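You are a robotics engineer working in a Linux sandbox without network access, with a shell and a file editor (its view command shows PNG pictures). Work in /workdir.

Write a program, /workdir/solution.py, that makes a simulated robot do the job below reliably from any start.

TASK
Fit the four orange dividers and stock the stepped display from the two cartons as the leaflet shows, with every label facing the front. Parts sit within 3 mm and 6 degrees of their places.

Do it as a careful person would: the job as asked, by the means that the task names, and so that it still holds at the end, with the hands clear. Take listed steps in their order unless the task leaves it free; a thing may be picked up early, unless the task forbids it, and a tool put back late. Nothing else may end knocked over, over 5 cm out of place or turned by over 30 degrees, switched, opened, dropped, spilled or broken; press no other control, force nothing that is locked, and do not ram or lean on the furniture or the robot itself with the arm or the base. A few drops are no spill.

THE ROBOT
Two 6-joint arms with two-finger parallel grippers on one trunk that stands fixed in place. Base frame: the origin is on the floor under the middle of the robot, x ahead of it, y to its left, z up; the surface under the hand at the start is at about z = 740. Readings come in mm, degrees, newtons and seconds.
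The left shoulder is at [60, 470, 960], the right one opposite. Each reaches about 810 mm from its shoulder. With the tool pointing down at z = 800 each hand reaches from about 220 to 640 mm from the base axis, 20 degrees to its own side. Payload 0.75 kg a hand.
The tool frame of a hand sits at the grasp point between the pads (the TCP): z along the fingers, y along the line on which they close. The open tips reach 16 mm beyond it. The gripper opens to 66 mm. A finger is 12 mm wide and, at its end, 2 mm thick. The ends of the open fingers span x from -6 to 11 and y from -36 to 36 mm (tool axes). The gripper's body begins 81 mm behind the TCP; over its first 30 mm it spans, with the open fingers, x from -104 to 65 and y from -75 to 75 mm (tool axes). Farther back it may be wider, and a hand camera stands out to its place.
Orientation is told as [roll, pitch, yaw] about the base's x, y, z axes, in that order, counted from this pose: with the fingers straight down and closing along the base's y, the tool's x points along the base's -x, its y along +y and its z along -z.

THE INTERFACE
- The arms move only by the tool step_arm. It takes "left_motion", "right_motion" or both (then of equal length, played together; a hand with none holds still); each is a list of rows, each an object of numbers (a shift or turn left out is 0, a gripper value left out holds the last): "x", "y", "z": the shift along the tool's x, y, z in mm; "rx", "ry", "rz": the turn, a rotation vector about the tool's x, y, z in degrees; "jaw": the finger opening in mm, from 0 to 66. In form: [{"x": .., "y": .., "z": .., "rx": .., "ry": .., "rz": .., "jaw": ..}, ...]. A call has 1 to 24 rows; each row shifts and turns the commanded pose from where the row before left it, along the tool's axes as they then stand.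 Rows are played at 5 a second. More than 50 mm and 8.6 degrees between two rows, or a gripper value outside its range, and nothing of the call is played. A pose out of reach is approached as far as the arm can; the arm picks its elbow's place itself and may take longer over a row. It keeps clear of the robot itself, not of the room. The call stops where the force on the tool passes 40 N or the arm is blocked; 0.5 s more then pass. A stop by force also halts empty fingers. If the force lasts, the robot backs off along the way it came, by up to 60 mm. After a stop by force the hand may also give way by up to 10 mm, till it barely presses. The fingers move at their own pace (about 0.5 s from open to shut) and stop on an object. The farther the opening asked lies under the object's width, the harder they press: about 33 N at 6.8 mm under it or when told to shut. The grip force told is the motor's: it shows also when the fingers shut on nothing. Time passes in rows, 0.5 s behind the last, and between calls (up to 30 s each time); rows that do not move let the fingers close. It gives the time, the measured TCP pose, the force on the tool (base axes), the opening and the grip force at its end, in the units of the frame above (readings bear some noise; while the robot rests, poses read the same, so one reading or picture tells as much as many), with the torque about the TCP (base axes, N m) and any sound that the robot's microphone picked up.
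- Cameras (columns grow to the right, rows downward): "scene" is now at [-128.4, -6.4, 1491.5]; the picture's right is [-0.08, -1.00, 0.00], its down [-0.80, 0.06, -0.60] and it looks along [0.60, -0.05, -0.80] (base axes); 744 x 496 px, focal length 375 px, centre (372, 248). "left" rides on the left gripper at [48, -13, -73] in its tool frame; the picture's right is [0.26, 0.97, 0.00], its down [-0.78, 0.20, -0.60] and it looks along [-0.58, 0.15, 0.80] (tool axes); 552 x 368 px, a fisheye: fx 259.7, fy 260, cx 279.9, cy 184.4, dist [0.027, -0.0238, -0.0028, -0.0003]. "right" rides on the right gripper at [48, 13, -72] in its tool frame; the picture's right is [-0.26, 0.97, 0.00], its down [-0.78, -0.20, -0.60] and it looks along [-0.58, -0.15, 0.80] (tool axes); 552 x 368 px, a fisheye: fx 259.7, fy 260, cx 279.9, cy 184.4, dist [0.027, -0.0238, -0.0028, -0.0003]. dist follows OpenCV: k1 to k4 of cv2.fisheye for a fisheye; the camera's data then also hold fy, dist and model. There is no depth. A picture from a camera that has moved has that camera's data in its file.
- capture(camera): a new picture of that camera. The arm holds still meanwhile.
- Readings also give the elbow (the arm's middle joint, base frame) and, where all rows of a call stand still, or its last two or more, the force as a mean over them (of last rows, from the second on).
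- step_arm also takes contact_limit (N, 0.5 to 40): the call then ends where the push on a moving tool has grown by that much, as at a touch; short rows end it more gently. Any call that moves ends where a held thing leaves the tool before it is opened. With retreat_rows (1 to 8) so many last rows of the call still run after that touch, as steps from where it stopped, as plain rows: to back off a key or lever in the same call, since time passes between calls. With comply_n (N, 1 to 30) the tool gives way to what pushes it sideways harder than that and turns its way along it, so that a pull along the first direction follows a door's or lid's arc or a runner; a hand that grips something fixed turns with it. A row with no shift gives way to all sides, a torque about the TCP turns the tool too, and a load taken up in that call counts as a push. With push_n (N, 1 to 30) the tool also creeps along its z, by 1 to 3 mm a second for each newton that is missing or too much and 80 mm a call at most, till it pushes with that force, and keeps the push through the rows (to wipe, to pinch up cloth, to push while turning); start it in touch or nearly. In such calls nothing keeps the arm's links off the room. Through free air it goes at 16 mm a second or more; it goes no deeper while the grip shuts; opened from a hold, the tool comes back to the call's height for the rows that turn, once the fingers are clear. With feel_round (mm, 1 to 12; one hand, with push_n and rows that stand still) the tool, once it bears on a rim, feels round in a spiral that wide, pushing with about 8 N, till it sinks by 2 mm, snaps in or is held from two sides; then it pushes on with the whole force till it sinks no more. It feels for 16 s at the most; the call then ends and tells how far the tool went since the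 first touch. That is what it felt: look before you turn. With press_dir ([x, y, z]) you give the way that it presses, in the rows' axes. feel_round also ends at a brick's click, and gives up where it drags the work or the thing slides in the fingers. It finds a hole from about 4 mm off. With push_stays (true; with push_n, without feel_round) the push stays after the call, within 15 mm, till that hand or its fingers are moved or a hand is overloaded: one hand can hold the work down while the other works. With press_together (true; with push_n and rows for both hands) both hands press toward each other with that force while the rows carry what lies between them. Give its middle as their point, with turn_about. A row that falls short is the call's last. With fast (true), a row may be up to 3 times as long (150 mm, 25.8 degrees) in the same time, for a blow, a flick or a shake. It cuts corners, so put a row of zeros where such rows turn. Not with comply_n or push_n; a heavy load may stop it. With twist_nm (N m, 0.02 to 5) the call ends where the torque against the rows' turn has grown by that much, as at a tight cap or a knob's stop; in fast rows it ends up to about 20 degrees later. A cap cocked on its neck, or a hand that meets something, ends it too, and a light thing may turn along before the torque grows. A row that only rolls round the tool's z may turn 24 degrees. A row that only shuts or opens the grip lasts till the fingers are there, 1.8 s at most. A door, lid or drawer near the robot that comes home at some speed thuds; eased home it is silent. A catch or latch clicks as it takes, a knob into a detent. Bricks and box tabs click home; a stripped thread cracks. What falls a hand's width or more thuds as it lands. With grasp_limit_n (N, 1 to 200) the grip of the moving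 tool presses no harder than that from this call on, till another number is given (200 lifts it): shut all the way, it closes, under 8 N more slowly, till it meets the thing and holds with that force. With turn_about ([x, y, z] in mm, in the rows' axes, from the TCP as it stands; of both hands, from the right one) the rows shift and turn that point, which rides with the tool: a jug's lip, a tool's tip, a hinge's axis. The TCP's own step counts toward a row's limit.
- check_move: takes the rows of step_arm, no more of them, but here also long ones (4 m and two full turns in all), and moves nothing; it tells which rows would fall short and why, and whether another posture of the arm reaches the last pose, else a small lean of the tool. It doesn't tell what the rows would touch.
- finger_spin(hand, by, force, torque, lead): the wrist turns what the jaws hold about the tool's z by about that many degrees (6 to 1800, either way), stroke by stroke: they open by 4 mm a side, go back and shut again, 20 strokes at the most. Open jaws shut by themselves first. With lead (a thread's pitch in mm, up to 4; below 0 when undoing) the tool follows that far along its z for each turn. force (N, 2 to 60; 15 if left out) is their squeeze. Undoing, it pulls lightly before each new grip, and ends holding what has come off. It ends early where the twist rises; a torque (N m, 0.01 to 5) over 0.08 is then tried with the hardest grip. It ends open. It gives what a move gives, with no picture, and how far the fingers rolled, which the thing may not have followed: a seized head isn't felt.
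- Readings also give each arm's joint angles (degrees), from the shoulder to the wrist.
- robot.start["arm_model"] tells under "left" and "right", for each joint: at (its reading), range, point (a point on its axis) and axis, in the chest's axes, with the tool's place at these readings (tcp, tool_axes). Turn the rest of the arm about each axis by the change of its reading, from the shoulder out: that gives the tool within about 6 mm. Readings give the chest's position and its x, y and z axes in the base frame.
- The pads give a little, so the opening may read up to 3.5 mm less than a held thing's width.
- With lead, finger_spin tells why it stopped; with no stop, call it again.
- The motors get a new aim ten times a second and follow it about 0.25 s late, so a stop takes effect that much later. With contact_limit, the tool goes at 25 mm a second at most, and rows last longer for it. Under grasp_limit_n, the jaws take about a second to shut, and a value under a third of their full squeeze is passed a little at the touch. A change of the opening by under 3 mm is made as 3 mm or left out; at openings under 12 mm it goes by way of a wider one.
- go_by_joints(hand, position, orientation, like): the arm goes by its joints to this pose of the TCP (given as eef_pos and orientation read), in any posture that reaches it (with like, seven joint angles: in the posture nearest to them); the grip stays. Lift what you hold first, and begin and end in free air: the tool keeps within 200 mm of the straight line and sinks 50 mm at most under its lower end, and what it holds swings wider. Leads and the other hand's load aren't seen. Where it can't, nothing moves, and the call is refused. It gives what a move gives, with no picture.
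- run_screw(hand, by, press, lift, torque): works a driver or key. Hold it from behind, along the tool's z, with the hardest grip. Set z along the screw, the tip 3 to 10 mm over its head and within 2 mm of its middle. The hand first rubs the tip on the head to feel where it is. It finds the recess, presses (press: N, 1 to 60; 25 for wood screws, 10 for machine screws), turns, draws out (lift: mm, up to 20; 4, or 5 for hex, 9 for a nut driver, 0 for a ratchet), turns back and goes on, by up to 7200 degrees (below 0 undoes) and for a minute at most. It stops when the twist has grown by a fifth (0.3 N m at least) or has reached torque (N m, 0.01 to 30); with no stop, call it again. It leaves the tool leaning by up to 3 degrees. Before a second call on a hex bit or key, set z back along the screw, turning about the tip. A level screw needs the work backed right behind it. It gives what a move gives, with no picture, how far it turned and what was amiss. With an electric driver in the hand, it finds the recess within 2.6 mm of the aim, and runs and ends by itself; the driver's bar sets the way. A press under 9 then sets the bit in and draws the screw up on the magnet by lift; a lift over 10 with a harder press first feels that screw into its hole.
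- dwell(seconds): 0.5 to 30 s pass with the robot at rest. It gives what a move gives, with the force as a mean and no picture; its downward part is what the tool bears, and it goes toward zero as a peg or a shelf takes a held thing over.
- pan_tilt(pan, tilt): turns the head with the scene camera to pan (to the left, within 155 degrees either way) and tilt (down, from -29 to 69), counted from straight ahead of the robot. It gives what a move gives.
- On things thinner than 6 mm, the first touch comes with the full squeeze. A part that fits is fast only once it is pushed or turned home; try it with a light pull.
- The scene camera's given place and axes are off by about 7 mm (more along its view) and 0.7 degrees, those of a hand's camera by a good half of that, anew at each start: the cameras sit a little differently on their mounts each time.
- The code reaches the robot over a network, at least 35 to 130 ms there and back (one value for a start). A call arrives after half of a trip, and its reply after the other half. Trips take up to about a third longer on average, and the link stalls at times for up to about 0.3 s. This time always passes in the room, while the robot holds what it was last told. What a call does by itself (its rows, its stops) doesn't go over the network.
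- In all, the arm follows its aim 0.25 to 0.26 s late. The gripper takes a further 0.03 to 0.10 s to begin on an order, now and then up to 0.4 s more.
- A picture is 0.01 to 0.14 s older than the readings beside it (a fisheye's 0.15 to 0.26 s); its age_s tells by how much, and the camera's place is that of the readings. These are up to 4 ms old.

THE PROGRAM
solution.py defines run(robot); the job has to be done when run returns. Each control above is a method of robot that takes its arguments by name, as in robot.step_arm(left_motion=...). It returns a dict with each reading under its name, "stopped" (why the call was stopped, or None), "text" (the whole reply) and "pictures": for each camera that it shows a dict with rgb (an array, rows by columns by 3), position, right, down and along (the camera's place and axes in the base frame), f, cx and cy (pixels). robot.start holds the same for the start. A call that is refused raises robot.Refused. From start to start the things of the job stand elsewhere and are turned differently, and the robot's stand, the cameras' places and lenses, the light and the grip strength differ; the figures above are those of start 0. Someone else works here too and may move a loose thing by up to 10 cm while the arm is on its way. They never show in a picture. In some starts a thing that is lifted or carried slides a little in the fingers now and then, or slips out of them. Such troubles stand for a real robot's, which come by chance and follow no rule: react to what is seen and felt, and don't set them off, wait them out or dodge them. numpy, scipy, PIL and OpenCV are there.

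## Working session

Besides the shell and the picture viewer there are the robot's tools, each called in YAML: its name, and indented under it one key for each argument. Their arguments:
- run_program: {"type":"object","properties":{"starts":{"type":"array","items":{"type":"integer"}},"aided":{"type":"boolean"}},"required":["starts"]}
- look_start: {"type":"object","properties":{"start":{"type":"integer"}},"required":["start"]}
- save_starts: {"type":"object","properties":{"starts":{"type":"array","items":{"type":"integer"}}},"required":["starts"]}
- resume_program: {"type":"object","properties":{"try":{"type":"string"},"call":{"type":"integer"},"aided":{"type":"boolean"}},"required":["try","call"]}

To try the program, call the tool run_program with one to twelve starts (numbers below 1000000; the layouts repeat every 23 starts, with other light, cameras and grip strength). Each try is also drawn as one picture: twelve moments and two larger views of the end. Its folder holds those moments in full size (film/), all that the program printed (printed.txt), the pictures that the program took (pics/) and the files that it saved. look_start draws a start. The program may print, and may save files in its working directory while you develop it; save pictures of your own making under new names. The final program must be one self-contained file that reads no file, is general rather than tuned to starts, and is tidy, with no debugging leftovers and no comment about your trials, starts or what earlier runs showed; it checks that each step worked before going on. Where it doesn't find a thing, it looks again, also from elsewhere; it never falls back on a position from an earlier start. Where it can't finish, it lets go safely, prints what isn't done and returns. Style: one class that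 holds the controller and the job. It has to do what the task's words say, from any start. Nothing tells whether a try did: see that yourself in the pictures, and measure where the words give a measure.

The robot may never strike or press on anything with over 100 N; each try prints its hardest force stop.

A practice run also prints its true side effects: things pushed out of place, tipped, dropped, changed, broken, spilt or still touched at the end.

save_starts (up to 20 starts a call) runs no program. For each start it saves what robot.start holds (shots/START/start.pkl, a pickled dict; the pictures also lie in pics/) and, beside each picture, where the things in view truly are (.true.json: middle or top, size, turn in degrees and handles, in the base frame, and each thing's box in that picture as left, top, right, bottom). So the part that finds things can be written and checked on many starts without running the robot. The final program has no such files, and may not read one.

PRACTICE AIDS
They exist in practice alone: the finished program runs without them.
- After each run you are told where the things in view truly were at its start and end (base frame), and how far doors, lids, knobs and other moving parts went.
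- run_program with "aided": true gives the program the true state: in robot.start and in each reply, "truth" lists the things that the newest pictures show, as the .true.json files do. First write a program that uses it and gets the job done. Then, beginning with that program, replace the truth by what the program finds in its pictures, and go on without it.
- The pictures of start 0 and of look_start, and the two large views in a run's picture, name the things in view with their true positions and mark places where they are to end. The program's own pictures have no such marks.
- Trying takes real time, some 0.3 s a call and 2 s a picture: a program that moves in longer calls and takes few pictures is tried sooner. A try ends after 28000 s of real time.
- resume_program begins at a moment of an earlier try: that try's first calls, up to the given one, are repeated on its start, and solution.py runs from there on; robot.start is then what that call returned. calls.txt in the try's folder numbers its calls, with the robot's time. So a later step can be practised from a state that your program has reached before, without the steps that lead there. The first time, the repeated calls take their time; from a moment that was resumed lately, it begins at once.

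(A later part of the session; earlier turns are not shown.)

run_program:
  starts: [461,462,463,464,468,469,474,475,476,477,479,482]

```text
start 461: the program ran to its end; ended at 1356 s after 594 calls; force stops 0; side effects: none; picture: runs/030_start461/film.png
truly, at the start (base frame, mm): shelf divider middle [421.0, 128.0, 772.0], turned -82.0 degrees; shelf divider middle [428.0, 78.0, 772.0], turned -82.0 degrees; shelf divider middle [435.0, 29.0, 772.0], turned -82.0 degrees; shelf divider middle [442.0, -21.0, 772.0], turned -82.0 degrees; baby talc bottle middle [596.0, 422.0, 828.0], turned -63.0 degrees; baby talc bottle middle [582.0, 328.0, 828.0], turned -148.0 degrees; body spray can middle [769.0, -332.0, 808.0], turned -21.0 degrees; body spray can middle [783.0, -421.0, 808.0], turned -126.0 degrees; blue gel bottle middle [699.0, -435.0, 812.0], turned -11.0 degrees; mint toothpaste box middle [500.0, 390.0, 761.0], turned -94.0 degrees; mint toothpaste box middle [426.0, 400.0, 761.0], turned -103.0 degrees; cotton swab tub middle [685.0, -346.0, 787.0], turned -146.0 degrees; cotton swab tub middle [615.0, -448.0, 787.0], turned -41.0 degrees; school glue bottle middle [601.0, -360.0, 798.0], turned -136.0 degrees; divider rest middle [431.0, 53.0, 752.0], turned -82.0 degrees; shallow carton middle [510.0, 389.0, 757.0], turned -98.0 degrees
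truly, at the end (base frame, mm): shelf divider middle [561.0, 32.0, 776.0], turned -90.0 degrees; shelf divider middle [649.0, 32.0, 810.0], turned -90.0 degrees; shelf divider middle [649.0, -127.0, 810.0], turned -90.0 degrees; shelf divider middle [561.0, -127.0, 776.0], turned -90.0 degrees; baby talc bottle middle [649.0, 79.0, 870.0], turned -90.0 degrees; baby talc bottle middle [648.0, 169.0, 870.0], turned -90.0 degrees; body spray can middle [650.0, -10.0, 850.0], turned -90.0 degrees; body spray can middle [650.0, -85.0, 850.0], turned -89.0 degrees; blue gel bottle middle [650.0, -172.0, 854.0], turned -91.0 degrees; mint toothpaste box middle [561.0, 124.0, 769.0], turned -91.0 degrees; mint toothpaste box middle [562.0, 124.0, 802.0], turned -90.0 degrees; cotton swab tub middle [560.0, -85.0, 795.0], turned -90.0 degrees; cotton swab tub middle [560.0, -10.0, 795.0], turned -90.0 degrees; school glue bottle middle [560.0, -172.0, 806.0], turned -90.0 degrees; shallow carton middle [510.0, 389.0, 757.0], turned -98.0 degrees
calls 594 time 1928
 legs 18

start 462: the program ran to its end; ended at 1861 s after 783 calls; force stops 0; side effects: none; picture: runs/030_start462/film.png
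truly, at the start (base frame, mm): shelf divider middle [433.0, 83.0, 772.0], turned -69.0 degrees; shelf divider middle [451.0, 36.0, 772.0], turned -69.0 degrees; shelf divider middle [469.0, -10.0, 772.0], turned -69.0 degrees; shelf divider middle [487.0, -57.0, 772.0], turned -69.0 degrees; baby talc bottle middle [592.0, 411.0, 828.0], turned -33.0 degrees; baby talc bottle middle [627.0, 323.0, 828.0], turned -118.0 degrees; body spray can middle [675.0, -457.0, 808.0], turned -62.0 degrees; body spray can middle [628.0, -533.0, 808.0], turned -167.0 degrees; blue gel bottle middle [556.0, -488.0, 812.0], turned -52.0 degrees; mint toothpaste box middle [524.0, 336.0, 761.0], turned -64.0 degrees; mint toothpaste box middle [455.0, 308.0, 761.0], turned -73.0 degrees; cotton swab tub middle [603.0, -412.0, 787.0], turned 173.0 degrees; cotton swab tub middle [484.0, -443.0, 787.0], turned -82.0 degrees; school glue bottle middle [531.0, -367.0, 798.0], turned -177.0 degrees; divider rest middle [460.0, 13.0, 752.0], turned -69.0 degrees
truly, at the end (base frame, mm): shelf divider middle [699.0, -177.0, 810.0], turned -90.0 degrees; shelf divider middle [611.0, -177.0, 776.0], turned -90.0 degrees; shelf divider middle [611.0, -18.0, 776.0], turned -90.0 degrees; shelf divider middle [699.0, -17.0, 810.0], turned -90.0 degrees; baby talc bottle middle [699.0, 117.0, 870.0], turned -90.0 degrees; baby talc bottle middle [698.0, 28.0, 870.0], turned -90.0 degrees; body spray can middle [699.0, -134.0, 850.0], turned -90.0 degrees; body spray can middle [699.0, -59.0, 850.0], turned -93.0 degrees; blue gel bottle middle [698.0, -221.0, 854.0], turned -90.0 degrees; mint toothpaste box middle [612.0, 73.0, 769.0], turned -90.0 degrees; mint toothpaste box middle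 [612.0, 74.0, 802.0], turned -91.0 degrees; cotton swab tub middle [610.0, -59.0, 795.0], turned -90.0 degrees; cotton swab tub middle [610.0, -135.0, 795.0], turned -90.0 degrees; school glue bottle middle [611.0, -221.0, 806.0], turned -90.0 degrees; shallow carton middle [580.0, -450.0, 757.0], turned -122.0 degrees; shallow carton middle [534.0, 340.0, 757.0], turned -68.0 degrees
Looking again: the divider is not where it was.
Looking again: the divider is not where it was.
Looking again: the divider is not where it was.
Looking again: the divider is not where it was.
Looking again: the divider is not where it was.
Looking again: the divider is not where it was.
Not done: the divider at [136.8  31.6] in the display.
calls 783 time 2397
 legs 22

start 463: the program ran to its end; ended at 1474 s after 660 calls; force stops 0; side effects: none; picture: runs/030_start463/film.png
truly, at the start (base frame, mm): shelf divider middle [388.0, -100.0, 772.0], turned -77.0 degrees; shelf divider middle [399.0, -149.0, 772.0], turned -77.0 degrees; shelf divider middle [411.0, -198.0, 772.0], turned -77.0 degrees; shelf divider middle [422.0, -246.0, 772.0], turned -77.0 degrees; baby talc bottle middle [564.0, 376.0, 828.0], turned -34.0 degrees; baby talc bottle middle [599.0, 287.0, 828.0], turned -119.0 degrees; body spray can middle [652.0, -447.0, 808.0], turned -24.0 degrees; body spray can middle [661.0, -537.0, 808.0], turned -129.0 degrees; blue gel bottle middle [577.0, -546.0, 812.0], turned -14.0 degrees; mint toothpaste box middle [497.0, 301.0, 761.0], turned -65.0 degrees; mint toothpaste box middle [427.0, 273.0, 761.0], turned -74.0 degrees; cotton swab tub middle [567.0, -456.0, 787.0], turned -149.0 degrees; cotton swab tub middle [492.0,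 -555.0, 787.0], turned -44.0 degrees; school glue bottle middle [483.0, -465.0, 798.0], turned -139.0 degrees; divider rest middle [405.0, -173.0, 752.0], turned -77.0 degrees
truly, at the end (base frame, mm): shelf divider middle [649.0, -68.0, 810.0], turned -90.0 degrees; shelf divider middle [648.0, -227.0, 810.0], turned -90.0 degrees; shelf divider middle [560.0, -68.0, 776.0], turned -90.0 degrees; shelf divider middle [560.0, -227.0, 776.0], turned -90.0 degrees; baby talc bottle middle [648.0, 68.0, 870.0], turned -89.0 degrees; baby talc bottle middle [649.0, -20.0, 870.0], turned -89.0 degrees; body spray can middle [650.0, -110.0, 850.0], turned -91.0 degrees; body spray can middle [648.0, -186.0, 850.0], turned -89.0 degrees; blue gel bottle middle [649.0, -272.0, 854.0], turned -92.0 degrees; mint toothpaste box middle [560.0, 24.0, 769.0], turned -90.0 degrees; mint toothpaste box middle [562.0, 23.0, 802.0], turned -90.0 degrees; cotton swab tub middle [560.0, -110.0, 795.0], turned -90.0 degrees; cotton swab tub middle [561.0, -186.0, 795.0], turned -89.0 degrees; school glue bottle middle [560.0, -272.0, 806.0], turned -90.0 degrees; shallow carton middle [572.0, -501.0, 757.0], turned -84.0 degrees; shallow carton middle [506.0, 305.0, 757.0], turned -69.0 degrees
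calls 660 time 2070
 legs 20

start 464: the program ran to its end; ended at 1371 s after 602 calls; force stops 0; side effects: none; picture: runs/030_start464/film.png
truly, at the start (base frame, mm): shelf divider middle [443.0, -68.0, 772.0], turned -100.0 degrees; shelf divider middle [434.0, -118.0, 772.0], turned -100.0 degrees; shelf divider middle [425.0, -167.0, 772.0], turned -100.0 degrees; shelf divider middle [416.0, -216.0, 772.0], turned -100.0 degrees; baby talc bottle middle [753.0, 388.0, 828.0], turned -42.0 degrees; baby talc bottle middle [775.0, 296.0, 828.0], turned -127.0 degrees; body spray can middle [605.0, -384.0, 808.0], turned -21.0 degrees; body spray can middle [618.0, -473.0, 808.0], turned -126.0 degrees; blue gel bottle middle [534.0, -486.0, 812.0], turned -11.0 degrees; mint toothpaste box middle [676.0, 324.0, 761.0], turned -73.0 degrees; mint toothpaste box middle [603.0, 306.0, 761.0], turned -82.0 degrees; cotton swab tub middle [521.0, -397.0, 787.0], turned -146.0 degrees; cotton swab tub middle [450.0, -499.0, 787.0], turned -41.0 degrees; school glue bottle middle [437.0, -410.0, 798.0], turned -136.0 degrees; divider rest middle [430.0, -142.0, 752.0], turned -100.0 degrees; shallow carton middle [528.0, -441.0, 757.0], turned -81.0 degrees
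truly, at the end (base frame, mm): shelf divider middle [649.0, -18.0, 810.0], turned -90.0 degrees; shelf divider middle [649.0, -177.0, 810.0], turned -90.0 degrees; shelf divider middle [561.0, -18.0, 776.0], turned -90.0 degrees; shelf divider middle [561.0, -177.0, 776.0], turned -90.0 degrees; baby talc bottle middle [648.0, 29.0, 870.0], turned -90.0 degrees; baby talc bottle middle [649.0, 118.0, 870.0], turned -90.0 degrees; body spray can middle [650.0, -135.0, 850.0], turned -89.0 degrees; body spray can middle [650.0, -60.0, 850.0], turned -92.0 degrees; blue gel bottle middle [649.0, -222.0, 854.0], turned -91.0 degrees; mint toothpaste box middle [561.0, 74.0, 802.0], turned -90.0 degrees; mint toothpaste box middle [562.0, 75.0, 769.0], turned -90.0 degrees; cotton swab tub middle [561.0, -61.0, 795.0], turned -90.0 degrees; cotton swab tub middle [561.0, -134.0, 795.0], turned -90.0 degrees; school glue bottle middle [562.0, -222.0, 806.0], turned -89.0 degrees; shallow carton middle [528.0, -441.0, 757.0], turned -81.0 degrees
calls 602 time 1994
 legs 19

start 468: the program ran to its end; ended at 1427 s after 645 calls; force stops 0; side effects: none; picture: runs/030_start468/film.png
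truly, at the start (base frame, mm): shelf divider middle [428.0, -3.0, 772.0], turned -108.0 degrees; shelf divider middle [413.0, -50.0, 772.0], turned -108.0 degrees; shelf divider middle [397.0, -98.0, 772.0], turned -108.0 degrees; shelf divider middle [381.0, -145.0, 772.0], turned -108.0 degrees; baby talc bottle middle [687.0, 454.0, 828.0], turned -44.0 degrees; baby talc bottle middle [704.0, 361.0, 828.0], turned -129.0 degrees; body spray can middle [712.0, -392.0, 808.0], turned -50.0 degrees; body spray can middle [682.0, -476.0, 808.0], turned -155.0 degrees; blue gel bottle middle [602.0, -448.0, 812.0], turned -40.0 degrees; mint toothpaste box middle [607.0, 393.0, 761.0], turned -75.0 degrees; mint toothpaste box middle [533.0, 379.0, 761.0], turned -84.0 degrees; cotton swab tub middle [632.0, -363.0, 787.0], turned -175.0 degrees; cotton swab tub middle [522.0, -419.0, 787.0], turned -70.0 degrees; school glue bottle middle [552.0, -335.0, 798.0], turned -165.0 degrees; divider rest middle [405.0, -74.0, 752.0], turned -108.0 degrees
truly, at the end (base frame, mm): shelf divider middle [561.0, 32.0, 776.0], turned -90.0 degrees; shelf divider middle [649.0, -127.0, 810.0], turned -90.0 degrees; shelf divider middle [649.0, 32.0, 810.0], turned -90.0 degrees; shelf divider middle [560.0, -127.0, 776.0], turned -90.0 degrees; baby talc bottle middle [649.0, 79.0, 870.0], turned -92.0 degrees; baby talc bottle middle [650.0, 169.0, 870.0], turned -90.0 degrees; body spray can middle [648.0, -85.0, 850.0], turned -91.0 degrees; body spray can middle [649.0, -9.0, 850.0], turned -88.0 degrees; blue gel bottle middle [649.0, -171.0, 854.0], turned -90.0 degrees; mint toothpaste box middle [560.0, 123.0, 769.0], turned -90.0 degrees; mint toothpaste box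 middle [561.0, 124.0, 802.0], turned -91.0 degrees; cotton swab tub middle [561.0, -9.0, 795.0], turned -89.0 degrees; cotton swab tub middle [562.0, -86.0, 795.0], turned -90.0 degrees; school glue bottle middle [562.0, -171.0, 806.0], turned -90.0 degrees
calls 645 time 2046
 legs 19

start 469: the program ran to its end; ended at 2299 s after 850 calls; force stops 2, the hardest at 40 N; side effects: none; picture: runs/030_start469/film.png
truly, at the start (base frame, mm): shelf divider middle [450.0, 46.0, 772.0], turned -96.0 degrees; shelf divider middle [445.0, -4.0, 772.0], turned -96.0 degrees; shelf divider middle [439.0, -54.0, 772.0], turned -96.0 degrees; shelf divider middle [434.0, -104.0, 772.0], turned -96.0 degrees; baby talc bottle middle [784.0, 429.0, 828.0], turned -57.0 degrees; baby talc bottle middle [780.0, 335.0, 828.0], turned -142.0 degrees; body spray can middle [617.0, -372.0, 808.0], turned -46.0 degrees; body spray can middle [593.0, -459.0, 808.0], turned -151.0 degrees; blue gel bottle middle [511.0, -436.0, 812.0], turned -36.0 degrees; mint toothpaste box middle [692.0, 388.0, 761.0], turned -88.0 degrees; mint toothpaste box middle [617.0, 390.0, 761.0], turned -97.0 degrees; cotton swab tub middle [535.0, -349.0, 787.0], turned -171.0 degrees; cotton swab tub middle [429.0, -413.0, 787.0], turned -66.0 degrees; school glue bottle middle [454.0, -326.0, 798.0], turned -161.0 degrees; divider rest middle [442.0, -29.0, 752.0], turned -96.0 degrees
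truly, at the end (base frame, mm): shelf divider middle [561.0, 32.0, 776.0], turned -90.0 degrees; shelf divider middle [649.0, -127.0, 810.0], turned -90.0 degrees; shelf divider middle [649.0, 32.0, 810.0], turned -90.0 degrees; shelf divider middle [561.0, -127.0, 776.0], turned -90.0 degrees; baby talc bottle middle [650.0, 79.0, 870.0], turned -90.0 degrees; baby talc bottle middle [780.0, 335.0, 828.0], turned -141.0 degrees; body spray can middle [649.0, -9.0, 850.0], turned -89.0 degrees; body spray can middle [214.0, -62.0, 764.0], turned 3.0 degrees; blue gel bottle middle [649.0, -172.0, 854.0], turned -91.0 degrees; mint toothpaste box middle [561.0, 123.0, 769.0], turned -90.0 degrees; mint toothpaste box middle [560.0, 124.0, 802.0], turned -90.0 degrees; cotton swab tub middle [561.0, -10.0, 795.0], turned -89.0 degrees; cotton swab tub middle [562.0, -85.0, 795.0], turned -90.0 degrees; school glue bottle middle [561.0, -171.0, 806.0], turned -90.0 degrees; shallow carton middle [523.0, -393.0, 757.0], turned -106.0 degrees
: 1124.0
left_eef_pos: [778.6, 426.6, 964.6]
left_orientation: [2.0, -47.0, -8.3]
left_wrist_force: [2.4, 0.0, 1.6]
left_wrist_torque: [-0.03, 0.14, -0.02]
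left_grip_width: 0.0
left_finger_force: 14.0
left_joint angles: [2.9, 52.3, 0.0, 36.8, 2.9, 44.0, -5.8]
left_elbow: [332.9, 456.0, 1096.0]
right_eef_pos: [309.8, -592.0, 1051.9]
right_orientation: [-2.4, 1.9, -0.8]
right_wrist_force: [1.6, 
Looking again: the left arm stopped: stopped in row 1 (left hand): the held thing left the tool; the commanded pose is now the measured one.
time: 1339.6
left_eef_pos: [775.9, 331.7, 952.6]
left_orientation: [2.2, -66.1, -43.1]
left_wrist_force: [0.5, 0.2, 0.9]
left_wrist_torque: [0.16, -0.09, 0.13]
left_grip_width: 0.0
left_finger_force: 15.6
left_joint angles: [1.9, 55.7, 0.0, 43.1, 63.0, 40.0, -75.4]
left_elbow: [341.2, 461.0, 1079.9]
right_eef_pos: [309.4, -590.7, 1049.7]
right_orientation: [-1.9, 2.9, -0.6]
right_wrist_force: [0.9
Looking again: the left arm stopped: stopped in row 6 (left hand): the held thing left the tool; the commanded pose is now the measured one.
Looking again: the talc is not where it was.
Looking again: the talc is not where it was.
time: 1635.2
left_eef_pos: [757.3, 358.4, 900.4]
left_orientation: [-10.6, -66.7, -41.1]
left_wrist_force: [-8.7, -1.9, -1.1]
left_wrist_torque: [0.1, 0.03, 0.02]
left_grip_width: 42.0
left_finger_force: 20.1
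left_joint angles: [-3.4, 62.8, 0.0, 39.9, 70.8, 54.0, -84.9]
left_elbow: [354.1, 487.1, 1044.1]
right_eef_pos: [310.3, -592.8, 1050.2]
right_orientation: [-2.4, 2.1, -1.0]
right_wrist_force:
Looking again: the left arm stopped: stopped in row 3 (left hand): the force on the tool passed its limit at 40 N (the readings are from after the stop); the commanded pose is now the measured one.
time: 1764.5
left_eef_pos: [758.7, 356.9, 903.1]
left_orientation: [-4.8, -61.5, -45.2]
left_wrist_force: [-8.8, 0.3, -2.0]
left_wrist_torque: [0.04, -0.05, 0.05]
left_grip_width: 41.3
left_finger_force: 20.2
left_joint angles: [-2.2, 61.7, 0.0, 38.2, 61.7, 52.8, -77.9]
left_elbow: [352.1, 480.9, 1050.0]
right_eef_pos: [311.6, -592.6, 1049.6]
right_orientation: [-2.5, 2.2, -1.0]
right_wrist_force:
Looking again: the left arm stopped: stopped in row 3 (left hand): the force on the tool passed its limit at 40 N (the readings are from after the stop); the commanded pose is now the measured one.
Not done: the can at [136.1 -85.2] in the display.
Not done: the talc at [136.1 167.6] in the display.
calls 850 time 3029
 legs 23

start 474: the program ran to its end; ended at 1505 s after 666 calls; force stops 0; side effects: none; picture: runs/030_start474/film.png
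truly, at the start (base frame, mm): shelf divider middle [427.0, 140.0, 772.0], turned -108.0 degrees; shelf divider middle [412.0, 93.0, 772.0], turned -108.0 degrees; shelf divider middle [397.0, 45.0, 772.0], turned -108.0 degrees; shelf divider middle [381.0, -3.0, 772.0], turned -108.0 degrees; baby talc bottle middle [743.0, 372.0, 828.0], turned -72.0 degrees; baby talc bottle middle [716.0, 281.0, 828.0], turned -157.0 degrees; body spray can middle [727.0, -384.0, 808.0], turned -39.0 degrees; body spray can middle [714.0, -473.0, 808.0], turned -144.0 degrees; blue gel bottle middle [630.0, -460.0, 812.0], turned -29.0 degrees; mint toothpaste box middle [644.0, 355.0, 761.0], turned -103.0 degrees; mint toothpaste box middle [572.0, 377.0, 761.0], turned -112.0 degrees; cotton swab tub middle [643.0, -371.0, 787.0], turned -164.0 degrees; cotton swab tub middle [546.0, -448.0, 787.0], turned -59.0 degrees; school glue bottle middle [559.0, -359.0, 798.0], turned -154.0 degrees; divider rest middle [404.0, 69.0, 752.0], turned -108.0 degrees
truly, at the end (base frame, mm): shelf divider middle [561.0, 32.0, 776.0], turned -90.0 degrees; shelf divider middle [649.0, 31.0, 810.0], turned -90.0 degrees; shelf divider middle [561.0, -127.0, 776.0], turned -90.0 degrees; shelf divider middle [649.0, -127.0, 810.0], turned -90.0 degrees; baby talc bottle middle [649.0, 78.0, 870.0], turned -90.0 degrees; baby talc bottle middle [649.0, 168.0, 870.0], turned -90.0 degrees; body spray can middle [648.0, -86.0, 850.0], turned -90.0 degrees; body spray can middle [649.0, -9.0, 850.0], turned -88.0 degrees; blue gel bottle middle [650.0, -172.0, 854.0], turned -91.0 degrees; mint toothpaste box middle [560.0, 123.0, 769.0], turned -90.0 degrees; mint toothpaste box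 middle [561.0, 125.0, 802.0], turned -90.0 degrees; cotton swab tub middle [560.0, -11.0, 795.0], turned -90.0 degrees; cotton swab tub middle [560.0, -85.0, 795.0], turned -90.0 degrees; school glue bottle middle [560.0, -171.0, 806.0], turned -90.0 degrees
calls 666 time 2107
 legs 20

start 475: the program ran to its end; ended at 1549 s after 684 calls; force stops 0; side effects: none; picture: runs/030_start475/film.png
truly, at the start (base frame, mm): shelf divider middle [441.0, 52.0, 772.0], turned -109.0 degrees; shelf divider middle [424.0, 5.0, 772.0], turned -109.0 degrees; shelf divider middle [408.0, -43.0, 772.0], turned -109.0 degrees; shelf divider middle [391.0, -90.0, 772.0], turned -109.0 degrees; baby talc bottle middle [761.0, 427.0, 828.0], turned -64.0 degrees; baby talc bottle middle [747.0, 333.0, 828.0], turned -149.0 degrees; body spray can middle [657.0, -344.0, 808.0], turned -49.0 degrees; body spray can middle [627.0, -429.0, 808.0], turned -154.0 degrees; blue gel bottle middle [547.0, -401.0, 812.0], turned -39.0 degrees; mint toothpaste box middle [666.0, 395.0, 761.0], turned -95.0 degrees; mint toothpaste box middle [592.0, 406.0, 761.0], turned -104.0 degrees; cotton swab tub middle [577.0, -316.0, 787.0], turned -174.0 degrees; cotton swab tub middle [466.0, -372.0, 787.0], turned -69.0 degrees; school glue bottle middle [496.0, -288.0, 798.0], turned -164.0 degrees; divider rest middle [416.0, -19.0, 752.0], turned -109.0 degrees; shallow carton middle [562.0, -358.0, 757.0], turned -109.0 degrees
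truly, at the end (base frame, mm): shelf divider middle [561.0, 32.0, 776.0], turned -90.0 degrees; shelf divider middle [561.0, -128.0, 776.0], turned -90.0 degrees; shelf divider middle [649.0, -127.0, 810.0], turned -90.0 degrees; shelf divider middle [649.0, 32.0, 810.0], turned -90.0 degrees; baby talc bottle middle [648.0, 80.0, 870.0], turned -91.0 degrees; baby talc bottle middle [649.0, 169.0, 870.0], turned -90.0 degrees; body spray can middle [649.0, -84.0, 850.0], turned -89.0 degrees; body spray can middle [648.0, -11.0, 850.0], turned -89.0 degrees; blue gel bottle middle [648.0, -172.0, 854.0], turned -90.0 degrees; mint toothpaste box middle [561.0, 123.0, 769.0], turned -90.0 degrees; mint toothpaste box middle [561.0, 125.0, 802.0], turned -90.0 degrees; cotton swab tub middle [560.0, -9.0, 795.0], turned -90.0 degrees; cotton swab tub middle [562.0, -85.0, 795.0], turned -90.0 degrees; school glue bottle middle [562.0, -170.0, 806.0], turned -90.0 degrees
calls 684 time 2116
 legs 23

start 476: the program ran to its end; ended at 1521 s after 671 calls; force stops 0; side effects: none; picture: runs/030_start476/film.png
truly, at the start (base frame, mm): shelf divider middle [364.0, 127.0, 772.0], turned -61.0 degrees; shelf divider middle [388.0, 83.0, 772.0], turned -61.0 degrees; shelf divider middle [413.0, 40.0, 772.0], turned -61.0 degrees; shelf divider middle [437.0, -4.0, 772.0], turned -61.0 degrees; baby talc bottle middle [740.0, 545.0, 828.0], turned -48.0 degrees; baby talc bottle middle [752.0, 451.0, 828.0], turned -133.0 degrees; body spray can middle [639.0, -255.0, 808.0], turned -37.0 degrees; body spray can middle [628.0, -344.0, 808.0], turned -142.0 degrees; blue gel bottle middle [544.0, -334.0, 812.0], turned -27.0 degrees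; mint toothpaste box middle [657.0, 489.0, 761.0], turned -79.0 degrees; mint toothpaste box middle [582.0, 479.0, 761.0], turned -88.0 degrees; cotton swab tub middle [555.0, -245.0, 787.0], turned -162.0 degrees; cotton swab tub middle [460.0, -324.0, 787.0], turned -57.0 degrees; school glue bottle middle [470.0, -235.0, 798.0], turned -152.0 degrees; divider rest middle [401.0, 62.0, 752.0], turned -61.0 degrees; shallow carton middle [549.0, -290.0, 757.0], turned -97.0 degrees
truly, at the end (base frame, mm): shelf divider middle [649.0, -28.0, 810.0], turned -90.0 degrees; shelf divider middle [561.0, 132.0, 776.0], turned -90.0 degrees; shelf divider middle [649.0, 132.0, 810.0], turned -90.0 degrees; shelf divider middle [561.0, -27.0, 776.0], turned -90.0 degrees; baby talc bottle middle [648.0, 267.0, 870.0], turned -90.0 degrees; baby talc bottle middle [649.0, 179.0, 870.0], turned -90.0 degrees; body spray can middle [649.0, 89.0, 850.0], turned -91.0 degrees; body spray can middle [650.0, 15.0, 850.0], turned -90.0 degrees; blue gel bottle middle [650.0, -72.0, 854.0], turned -91.0 degrees; mint toothpaste box middle [560.0, 223.0, 769.0], turned -90.0 degrees; mint toothpaste box middle [561.0, 225.0, 802.0], turned -90.0 degrees; cotton swab tub middle [561.0, 15.0, 795.0], turned -90.0 degrees; cotton swab tub middle [561.0, 90.0, 795.0], turned -90.0 degrees; school glue bottle middle [562.0, -72.0, 806.0], turned -91.0 degrees
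calls 671 time 2115
 legs 22

start 477: the program ran to its end; ended at 1386 s after 610 calls; force stops 0; side effects: none; picture: runs/030_start477/film.png
truly, at the start (base frame, mm): shelf divider middle [400.0, 110.0, 772.0], turned -80.0 degrees; shelf divider middle [408.0, 60.0, 772.0], turned -80.0 degrees; shelf divider middle [417.0, 11.0, 772.0], turned -80.0 degrees; shelf divider middle [426.0, -38.0, 772.0], turned -80.0 degrees; baby talc bottle middle [594.0, 423.0, 828.0], turned -42.0 degrees; baby talc bottle middle [614.0, 330.0, 828.0], turned -127.0 degrees; body spray can middle [681.0, -302.0, 808.0], turned -17.0 degrees; body spray can middle [702.0, -390.0, 808.0], turned -122.0 degrees; blue gel bottle middle [619.0, -410.0, 812.0], turned -7.0 degrees; mint toothpaste box middle [516.0, 360.0, 761.0], turned -73.0 degrees; mint toothpaste box middle [443.0, 343.0, 761.0], turned -82.0 degrees; cotton swab tub middle [598.0, -322.0, 787.0], turned -142.0 degrees; cotton swab tub middle [536.0, -430.0, 787.0], turned -37.0 degrees; school glue bottle middle [515.0, -342.0, 798.0], turned -132.0 degrees; divider rest middle [413.0, 36.0, 752.0], turned -80.0 degrees
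truly, at the end (base frame, mm): shelf divider middle [562.0, 31.0, 776.0], turned -90.0 degrees; shelf divider middle [649.0, -128.0, 810.0], turned -90.0 degrees; shelf divider middle [649.0, 33.0, 810.0], turned -90.0 degrees; shelf divider middle [561.0, -127.0, 776.0], turned -90.0 degrees; baby talc bottle middle [649.0, 79.0, 870.0], turned -89.0 degrees; baby talc bottle middle [649.0, 167.0, 870.0], turned -91.0 degrees; body spray can middle [650.0, -84.0, 850.0], turned -91.0 degrees; body spray can middle [649.0, -9.0, 850.0], turned -88.0 degrees; blue gel bottle middle [650.0, -172.0, 854.0], turned -89.0 degrees; mint toothpaste box middle [561.0, 125.0, 769.0], turned -90.0 degrees; mint toothpaste box middle [561.0, 124.0, 802.0], turned -90.0 degrees; cotton swab tub middle [561.0, -85.0, 795.0], turned -90.0 degrees; cotton swab tub middle [562.0, -9.0, 795.0], turned -91.0 degrees; school glue bottle middle [561.0, -171.0, 806.0], turned -90.0 degrees; shallow carton middle [526.0, 362.0, 757.0], turned -77.0 degrees
calls 610 time 1968
 legs 19

start 479: the program ran to its end; ended at 1525 s after 676 calls; force stops 0; side effects: none; picture: runs/030_start479/film.png
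truly, at the start (base frame, mm): shelf divider middle [391.0, 61.0, 772.0], turned -88.0 degrees; shelf divider middle [393.0, 11.0, 772.0], turned -88.0 degrees; shelf divider middle [394.0, -39.0, 772.0], turned -88.0 degrees; shelf divider middle [396.0, -89.0, 772.0], turned -88.0 degrees; baby talc bottle middle [725.0, 381.0, 828.0], turned -69.0 degrees; baby talc bottle middle [703.0, 289.0, 828.0], turned -154.0 degrees; body spray can middle [676.0, -371.0, 808.0], turned -49.0 degrees; body spray can middle [647.0, -457.0, 808.0], turned -154.0 degrees; blue gel bottle middle [567.0, -429.0, 812.0], turned -39.0 degrees; mint toothpaste box middle [627.0, 359.0, 761.0], turned -100.0 degrees; mint toothpaste box middle [554.0, 377.0, 761.0], turned -109.0 degrees; cotton swab tub middle [595.0, -344.0, 787.0], turned -174.0 degrees; cotton swab tub middle [486.0, -402.0, 787.0], turned -69.0 degrees; school glue bottle middle [515.0, -317.0, 798.0], turned -164.0 degrees; divider rest middle [393.0, -14.0, 752.0], turned -88.0 degrees
truly, at the end (base frame, mm): shelf divider middle [561.0, 32.0, 776.0], turned -90.0 degrees; shelf divider middle [649.0, -126.0, 810.0], turned -90.0 degrees; shelf divider middle [649.0, 32.0, 810.0], turned -90.0 degrees; shelf divider middle [561.0, -127.0, 776.0], turned -90.0 degrees; baby talc bottle middle [649.0, 79.0, 870.0], turned -90.0 degrees; baby talc bottle middle [649.0, 167.0, 870.0], turned -89.0 degrees; body spray can middle [648.0, -11.0, 850.0], turned -89.0 degrees; body spray can middle [649.0, -86.0, 850.0], turned -90.0 degrees; blue gel bottle middle [648.0, -172.0, 854.0], turned -91.0 degrees; mint toothpaste box middle [560.0, 124.0, 769.0], turned -91.0 degrees; mint toothpaste box middle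 [561.0, 124.0, 802.0], turned -90.0 degrees; cotton swab tub middle [561.0, -9.0, 795.0], turned -90.0 degrees; cotton swab tub middle [561.0, -85.0, 795.0], turned -91.0 degrees; school glue bottle middle [560.0, -172.0, 806.0], turned -90.0 degrees; shallow carton middle [581.0, -387.0, 757.0], turned -109.0 degrees
Looking again: the can is not where it was.
calls 676 time 2164
 legs 21

start 482: the program ran to its end; ended at 1445 s after 634 calls; force stops 0; side effects: none; picture: runs/030_start482/film.png
truly, at the start (base frame, mm): shelf divider middle [433.0, 136.0, 772.0], turned -90.0 degrees; shelf divider middle [433.0, 86.0, 772.0], turned -90.0 degrees; shelf divider middle [434.0, 36.0, 772.0], turned -90.0 degrees; shelf divider middle [434.0, -14.0, 772.0], turned -90.0 degrees; baby talc bottle middle [767.0, 436.0, 828.0], turned -60.0 degrees; baby talc bottle middle [758.0, 342.0, 828.0], turned -145.0 degrees; body spray can middle [641.0, -370.0, 808.0], turned -49.0 degrees; body spray can middle [611.0, -455.0, 808.0], turned -154.0 degrees; blue gel bottle middle [531.0, -427.0, 812.0], turned -39.0 degrees; mint toothpaste box middle [673.0, 400.0, 761.0], turned -91.0 degrees; mint toothpaste box middle [599.0, 406.0, 761.0], turned -100.0 degrees; cotton swab tub middle [561.0, -342.0, 787.0], turned -174.0 degrees; cotton swab tub middle [451.0, -398.0, 787.0], turned -69.0 degrees; school glue bottle middle [481.0, -313.0, 798.0], turned -164.0 degrees; divider rest middle [434.0, 61.0, 752.0], turned -90.0 degrees
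truly, at the end (base frame, mm): shelf divider middle [561.0, 32.0, 776.0], turned -90.0 degrees; shelf divider middle [649.0, 32.0, 810.0], turned -90.0 degrees; shelf divider middle [649.0, -127.0, 810.0], turned -90.0 degrees; shelf divider middle [561.0, -127.0, 776.0], turned -90.0 degrees; baby talc bottle middle [648.0, 80.0, 870.0], turned -90.0 degrees; baby talc bottle middle [649.0, 168.0, 870.0], turned -90.0 degrees; body spray can middle [649.0, -85.0, 850.0], turned -89.0 degrees; body spray can middle [650.0, -11.0, 850.0], turned -89.0 degrees; blue gel bottle middle [650.0, -171.0, 854.0], turned -91.0 degrees; mint toothpaste box middle [561.0, 123.0, 769.0], turned -90.0 degrees; mint toothpaste box middle [561.0, 124.0, 802.0], turned -90.0 degrees; cotton swab tub middle [562.0, -9.0, 795.0], turned -88.0 degrees; cotton swab tub middle [560.0, -85.0, 795.0], turned -87.0 degrees; school glue bottle middle [562.0, -172.0, 806.0], turned -89.0 degrees; shallow carton middle [547.0, -384.0, 757.0], turned -109.0 degrees
calls 634 time 2063
 legs 18
```

```bash
cd /workdir/w; mkdir -p bak30; cp p[1-8]_*.py bak30/; grep -v "hop\|^left_\|^right_\|^time" ../runs/030_start469/trace.txt | awk '/leg can/{p=1} p' | cut -c1-170 | head -130
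```

```text
#189 leg can right pitch 24 az 90 [  0.   0. 116.] to [300.  75. 740.] False 3.4 t 896
   #192 look can True m 0.69 l 0.87  
     reach [ 0.8 -2.5  0.9]
     reach [-0.9  0.6  0.2]
   #197 held jaw 47.6 first moved [-0.1 -0.1 -0.  -0.1  0.   0. ] lean 0.1 
Looking again: the right arm stopped: stopped in row 24 (right hand): the held thing left the tool; the commanded pose is now the measured one.
#208 survey box [ 532. -388.  740.] box [704. 391. 740.] talc [782. 437. 744.] talc [781. 342. 744.] gel [ 521. -430.  744.] can [ 625. -368.  744.] can_L [222. -61. 740.
   #224 look can True m 0.68 l 0.89  
#224 leg can right pitch 53 az 40 [  0.   0. 116.] to [654.  -4. 785.] True 1.9 t 1104
   #227 look can True m 0.60 l 0.64  
     reach [ 0.2  0.6 -0.1]
   #231 held jaw 47.2 first moved [-0.   0.1  0.   0.2  0.  -0.2] lean 0.5 
   #236 held jaw 47.2 m 0.67 l 0.76 moved [-0.1  0.8 -0.2 -0.4  0.2  0.3] lean 0.9 
   #241 held jaw 47.2 m 0.66 l 0.69 moved [-0.3 -0.1  0.8  0.  -0.  -0.1] lean 0.0 
   #245 look can True m 0.62 l 0.86  OFF [ 1.3  0.6  0.  -0.6]
#245 leg can right pitch 60 az 50 [  0.   0. 116.] to [654.  -4. 785.] True 2.3 t 1155
   #248 look can True m 0.67 l 0.64  OFF [ 1.3  0.2  0.2 -1.4]
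     reach [-2.   0.4 -0.1]
   #252 held jaw 46.9 first moved [ 0.1 -0.   0.   0.1 -0.  -0.2] lean 0.2 
   #257 held jaw 46.9 m 0.72 l 0.92 moved [-0.2 -0.1 -0.3  0.2 -0.2 -0. ] lean 0.3 
   #262 look can True m 0.62 l 0.85  OFF [-0.1  0.9  0.1  0.8]
   #264 look can False m 0.35 l 0.00  
   #266 look can False m 0.37 l 0.00  
   #268 look can True m 0.43 l 0.00  
Looking again: the can cannot be brought to its place.
#272 survey box [ 532. -387.  740.] box [704. 391. 740.] talc [783. 437. 744.] talc [781. 342. 744.] gel [ 521. -430.  744.] can_L [223. -58. 741.] toot [691. 395. 744.] 
   #288 look can False m 0.37 l 0.00  
   #290 look can False m 0.35 l 0.00  
   #292 look can True m 0.43 l 0.00  
#292 leg can right pitch 28 az 112 [10.93  4.21 32.22] to [281.  91. 804.] True 6.4 t 1371
   #296 look can False m 0.33 l 0.00  
Looking again: the can is not where it was.
#299 survey box [ 531. -390.  740.] box [703. 391. 740.] talc [784. 437. 744.] talc [782. 341. 744.] gel [ 521. -430.  744.] can_L [222. -61. 740.] toot [691. 395. 744.] 
   #315 look can False m 0.35 l 0.00  
   #317 look can False m 0.37 l 0.00  
   #319 look can True m 0.43 l 0.00  
Looking again: the can cannot be brought to its place.
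#323 survey box [ 531. -390.  740.] box [704. 391. 740.] talc [783. 436. 744.] talc [781. 342. 744.] gel [ 519. -430.  744.] can_L [221. -60. 740.] toot [692. 395. 744.] 
   #339 look can False m 0.33 l 0.00  
   #341 look can False m 0.36 l 0.00  
   #346 look can False m 0.35 l 0.00  
Looking again: the can is not where it was.
#350 survey box [ 530. -394.  740.] box [704. 391. 740.] talc [784. 437. 744.] talc [781. 342. 744.] gel [ 521. -430.  744.] can_L [222. -61. 740.] toot [691. 395. 744.] 
   #366 look can False m 0.35 l 0.00  
   #368 look can False m 0.36 l 0.00  
   #370 look can True m 0.43 l 0.00  
Looking again: the can cannot be brought to its place.
#374 survey box [ 532. -388.  740.] box [704. 391. 740.] talc [784. 437. 744.] talc [782. 342. 744.] gel [ 520. -430.  744.] can_L [222. -60. 740.] toot [692. 395. 744.] 
   #392 look talc True m 0.72 l 0.85  
#392 leg talc left pitch 45 az -40 [ -3.25   2.73 161.24] to [653.  85. 785.] True 0.9 t 1969
   #395 look talc True m 0.63 l 0.30  
     reach [ 0.3 -0.2 -0.2]
   #399 held jaw 42.3 first moved [-0.   0.  -0.  -0.2 -0.   0.2] lean 0.5 
Looking again: the left arm stopped: stopped in row 1 (left hand): the held thing left the tool; the commanded pose is now the measured one.
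#408 survey box [ 532. -391.  740.] box [704. 391. 740.] talc [782. 438. 744.] talc [782. 342. 744.] gel [ 521. -430.  744.] can_L [222. -61. 740.] toot [691. 394. 744.] 
   #425 look talc True m 0.71 l 0.83  
#425 leg talc left pitch 45 az -40 [ -3.25   2.73 161.24] to [653.  85. 785.] True 0.8 t 2095
   #427 look talc True m 0.62 l 0.02  
     reach [-0.6  0.6  0.3]
   #431 held jaw 42.3 first moved [-0.  -0.1  0.  -0.4 -0.   0.4] lean 0.7 
   #436 held jaw 42.3 m 0.67 l 0.92 moved [-0.5 -0.6 -0.6 -0.1 -0.1 -0.5] lean 0.9 
   #443 held jaw 42.3 m 0.59 l 0.92 moved [-0.1  0.3  0.3 -0.2  0.  -0.4] lean 0.1 
   #448 look talc True m 0.69 l 0.87  OFF [ 0.5 -0.6 -0.2 -0.2]
   #451 look gel True m 0.59 l 0.87  
#451 leg gel right pitch 35 az 20 [ 0.  0. 78.] to [ 655. -166.  785.] True 0.4 t 2136
   #454 look gel True m 0.55 l 0.89  
     reach [ 0.2 -0.8  0.7]
   #458 held jaw 50.0 first moved [-0.1 -0.1  0.   0.1 -0.  -0. ] lean 0.3 
   #462 held jaw 50.0 m 0.60 l 0.80 moved [-1.1  1.5  0.  -0.2  0.1  0.2] lean 0.7 
   #468 held jaw 50.0 m 0.52 l 0.78 moved [-0.2  0.1  0.2 -0.1 -0.8  0. ] lean 1.0 
   #471 held jaw 50.0 m 0.53 l 0.79 moved [-0.   0.3 -0.  -0.   0.1  0. ] lean 0.2 
   #476 look gel True m 0.59 l 0.85  OFF [-0.4  0.3  0.1 -0.2]
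   #480 look talc True m 0.70 l 0.66  
#480 leg talc left pitch 66 az 10 [ -5.4   -0.95 159.44] to [653. 173. 785.] True 3.2 t 2186
   #483 look talc True m 0.45 l 0.21  
     reach [-0.7  0.6 -0.2]
   #487 held jaw 40.9 first moved [ 0.  -0.5  0.   0.1 -0.  -0.3] lean 0.2 
Looking again: the left arm stopped: stopped in row 6 (left hand): the held thing left the tool; the commanded pose is now the measured one.
#495 survey box [ 531. -389.  740.] box [704. 392. 740.] talc [783. 341. 744.] can_L [221. -60. 740.] toot [692. 394. 744.] toot [617. 396. 744.] tub [ 543. -345.  744.] 
   #513 look talc True m 0.67 l 0.88  
#513 leg talc left pitch 72 az 0 [ -5.71   0.   158.85] to [653. 173. 785.] True 4.9 t 2277
   #517 look talc False m 0.41 l 0.23  
Looking again: the talc is not where it was.
#520 survey box [ 531. -389.  740.] box [704. 392. 740.] talc [783. 341. 744.] can_L [221. -61. 740.] toot [691. 394. 744.] toot [618. 397. 744.] tub [ 542. -344.  744.] 
   #538 look talc True m 0.67 l 0.88  
#538 leg talc left pitch 72 az 0 [ -5.71   0.   158.85] to [653. 173. 785.] True 4.8 t 2360
   #542 look talc False m 0.40 l 0.05  
Looking again: the talc is not where it was.
#545 survey box [ 532. -387.  740.] box [704. 392. 740.] talc [783. 341. 744.] can_L [221. -60. 740.] toot [692. 395. 744.] toot [618. 396. 744.] tub [ 544. -343.  744.] 
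   #563 look talc True m 0.66 l 0.88  
#563 leg talc left pitch 72 az 0 [ -5.71   0.   158.85] to [653. 173. 785.] True 4.8 t 2442
   #567 look talc True m 0.46 l 0.21  
     reach [ 0.5 -1.9 -0.2]
     reach [-0.8  0.7 -1. ]
   #572 held jaw 40.9 first moved [ 0.  -0.   0.  -0.1 -0.   0.2] lean 0.5 
Looking again: the left arm stopped: stopped in row 3 (left hand): the force on the tool passed its limit at 40 N (the readings are from after the stop); the commanded po
   #580 held jaw 40.9 m 0.40 l 0.87 moved [-0.  -0.   0.8 -0.5 -4.9  0.1] lean 5.1 
   #585 held jaw 40.9 m 0.38 l 0.85 moved [-0.  -0.  -0.2 -0.1  1.1 -0.2] lean 0.3 
#591 survey box [ 531. -387.  740.] box [704. 392. 740.] talc [781. 340. 744.] can_L [222. -61. 740.] toot [691. 395. 744.] toot [617. 396. 744.] tub [ 543. -345.  744.] 
   #608 look talc True m 0.69 l 0.88  
#608 leg talc left pitch 66 az 0 [ -5.48   0.   159.44] to [653. 173. 785.] True 4.9 t 2566
   #612 look talc True m 0.45 l 0.12  
     reach [-1.1 -0.2  0.6]
   #616 held jaw 41.3 first moved [-0.  -0.3  0.   0.1 -0.  -0.2] lean 0.2 
Looking again: the left arm stopped: stopped in row 3 (left hand): the force on the tool passed its limit at 40 N (the readings are from after the stop); the commanded po
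   #624 held jaw 41.3 m 0.42 l 0.89 moved [ 0.3  0.   0.8 -0.1 -7.3  0.3] lean 7.1 
   #630 held jaw 41.3 m 0.43 l 0.86 moved [-0.1 -0.1 -0.3 -0.4 -0.1  0.2] lean 1.8 
#636 survey box [ 530. -393.  740.] box [704. 390. 740.] talc [781. 343. 744.] can_L [221. -61. 741.] toot [691. 395. 744.] toot [617. 397. 744.] tub [ 543. -345.  744.] 
   #653 look toothpaste True m 0.83 l 0.95  
#653 leg toothpaste left pitch 14 az 90 [-4.4  0.  36. ] to [565. 128. 751.] True 2.8 t 2687
   #656 look toothpaste True m 0.89 l 0.96  
     reach [ 0.4 -0.4 -0.2]
   #660 held jaw 42.3 first moved [-0.   1.6 -0.1 -0.9 -0.  -0.1] lean 0.9 
   #665 held jaw 42.3 m 0.64 l 0.99 moved [ 2.2 -1.9 -0.4  0.3  0.2 -0.1] lean 0.9 
   #669 held jaw 42.3 m 0.65 l 0.99 moved [-0.7 -0.3  0.1  0.   0.1 -0.1] lean 0.2 
   #674 look toothpaste True m 0.90 l 0.94  OFF [-0.2 -0.2 -0.6 -0.2]
   #677 look toothpaste True m 0.83 l 0.95  
#677 leg toothpaste left pitch 24 az -90 [ 0.  0. 28.] to [565. 128. 784.] True 1.5 t 2725
   #680 look toothpaste True m 0.76 l 0.95  
     reach [-0.4  0.4 -1. ]
   #684 held jaw 39.2 first moved [-0.1 -0.5  0.   1.4 -0.  -0.4] lean 1.5 
   #688 held jaw 39.2 m 0.55 l 0.92 moved [ 1.3  1.   2.6  0.5 -0.7 -0.4] lean 1.3 
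   #692 held jaw 39.2 m 0.63 l 0.93 moved [ 0.   0.8 -0.4  0.2  0.1 -0.2] lean 0.2 
   #697 look toothpaste True m 0.90 l 0.94  OFF [ 1.5  0.1 -0.3  0.3]
#697 leg toothpaste left pitch 18 az -92 [-4.4  0.  36. ] to [565. 128. 784.] True 0.7 t 2759
   #700 look toothpaste True m 0.76 l 0.96  OFF [ 1.6 -0.3 -0.6  0.4]
     reach [-0.   0.5 -0.8]
   #704 held jaw 42.0 first moved [-0.1 -0.  -0.2 -1.8 -0.   0.8] lean 2.1 
   #709 held jaw 41.6 m 0.67 l 0.97 moved [ 0.3 -0.1  0.9 -6.4  0.2  1.4] lean 6.5 
   #712 held jaw 40.9 m 0.51 l 0.97 moved [-0.4 -0.8 -0.9  0.9 -0.  -0.1] lean 1.4 
```

```bash
cd /workdir/w; grep -v "hop" ../runs/030_start462/trace.txt | grep -n "div\|Looking\|survey" | cut -c1-150 | head -70
```

```text
1:#4 survey box [ 568. -452.  740.] box [525. 323. 740.] talc [583. 406. 744.] talc [619. 319. 744.] gel [ 546. -494.  744.] can [ 662. -461.  744.] c
2:#56 survey box [ 580. -447.  737.] box [537. 340. 737.] talc [593. 412. 741.] talc [629. 324. 741.] gel [ 558. -490.  741.] can [ 677. -458.  741.] 
3:   #72 look divider True m 0.70 l 0.00  
4:#72 leg divider right pitch 56 az -25 [-38.61   0.    47.83] to [699. -18. 791.] True 7.0 t 564
5:   #75 look divider True m 0.71 l 0.00  
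12:   #99 look divider True m 0.75 l 0.00  OFF [0.1 0.3 0.1 0.1]
13:   #103 look divider True m 0.55 l 0.00  
14:#103 leg divider right pitch 45 az -0 [-9.9  0.  41.9] to [ 699. -176.  782.] True 1.0 t 646
15:   #107 look divider True m 0.74 l 0.00  
22:   #126 look divider True m 0.79 l 0.00  OFF [ 0.2  0.  -0.5  0.6]
23:   #128 look divider True m 0.78 l 0.00  
24:#128 leg divider right pitch 53 az -0 [-25.18   0.    40.43] to [611. -18. 748.] True 3.2 t 713
25:   #131 look divider True m 0.68 l 0.00  
32:   #150 look divider True m 0.82 l 0.00  OFF [ 0.3 -0.1 -0.4  0.1]
33:   #152 look divider True m 0.58 l 0.00  
34:#152 leg divider right pitch 24 az -0 [-5.69  0.   44.79] to [ 611. -176.  748.] True 0.4 t 780
35:   #154 look divider True m 0.69 l 0.00  
42:   #172 look divider True m 0.76 l 0.00  OFF [ 0.1  0.1 -1.1 -0. ]
191:   #642 look divider False m 0.41 l 0.00  OFF [0.1 0.3 0.1 0.1]
192:Looking again: the divider is not where it was.
193:#645 survey box [ 583. -447.  737.] box [538. 340. 737.] box [463.  15. 737.] divi [731. -39. 769.]
194:Looking again: the divider is not where it was.
195:#661 survey box [ 584. -448.  737.] box [536. 339. 737.] box [463.  15. 737.] divi [731. -37. 769.]
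196:Looking again: the divider is not where it was.
197:#677 survey box [ 579. -445.  737.] box [537. 340. 737.] box [462.  14. 737.] divi [732. -39. 769.]
198:Looking again: the divider is not where it was.
199:#693 survey box [ 583. -448.  737.] box [537. 340. 737.] box [462.  14. 737.] divi [731. -37. 769.]
200:Looking again: the divider is not where it was.
201:#709 survey box [ 582. -447.  737.] box [538. 340. 737.] box [462.  14. 737.] divi [731. -37. 769.]
202:Looking again: the divider is not where it was.
203:#725 survey box [ 584. -448.  737.] box [536. 339. 737.] box [464.  14. 737.] divi [731. -37. 769.]
204:   #741 look divider True m 0.58 l 0.00  OFF [ 0.1 -0.2 -0.5  0.4]
205:   #744 look divider True m 0.59 l 0.00  OFF [ 0.2 -0.  -0.1 -0.1]
206:   #747 look divider True m 0.58 l 0.00  OFF [-0.4  0.1 -0.9  0.6]
217:Not done: the divider at [136.8  31.6] in the display.
```

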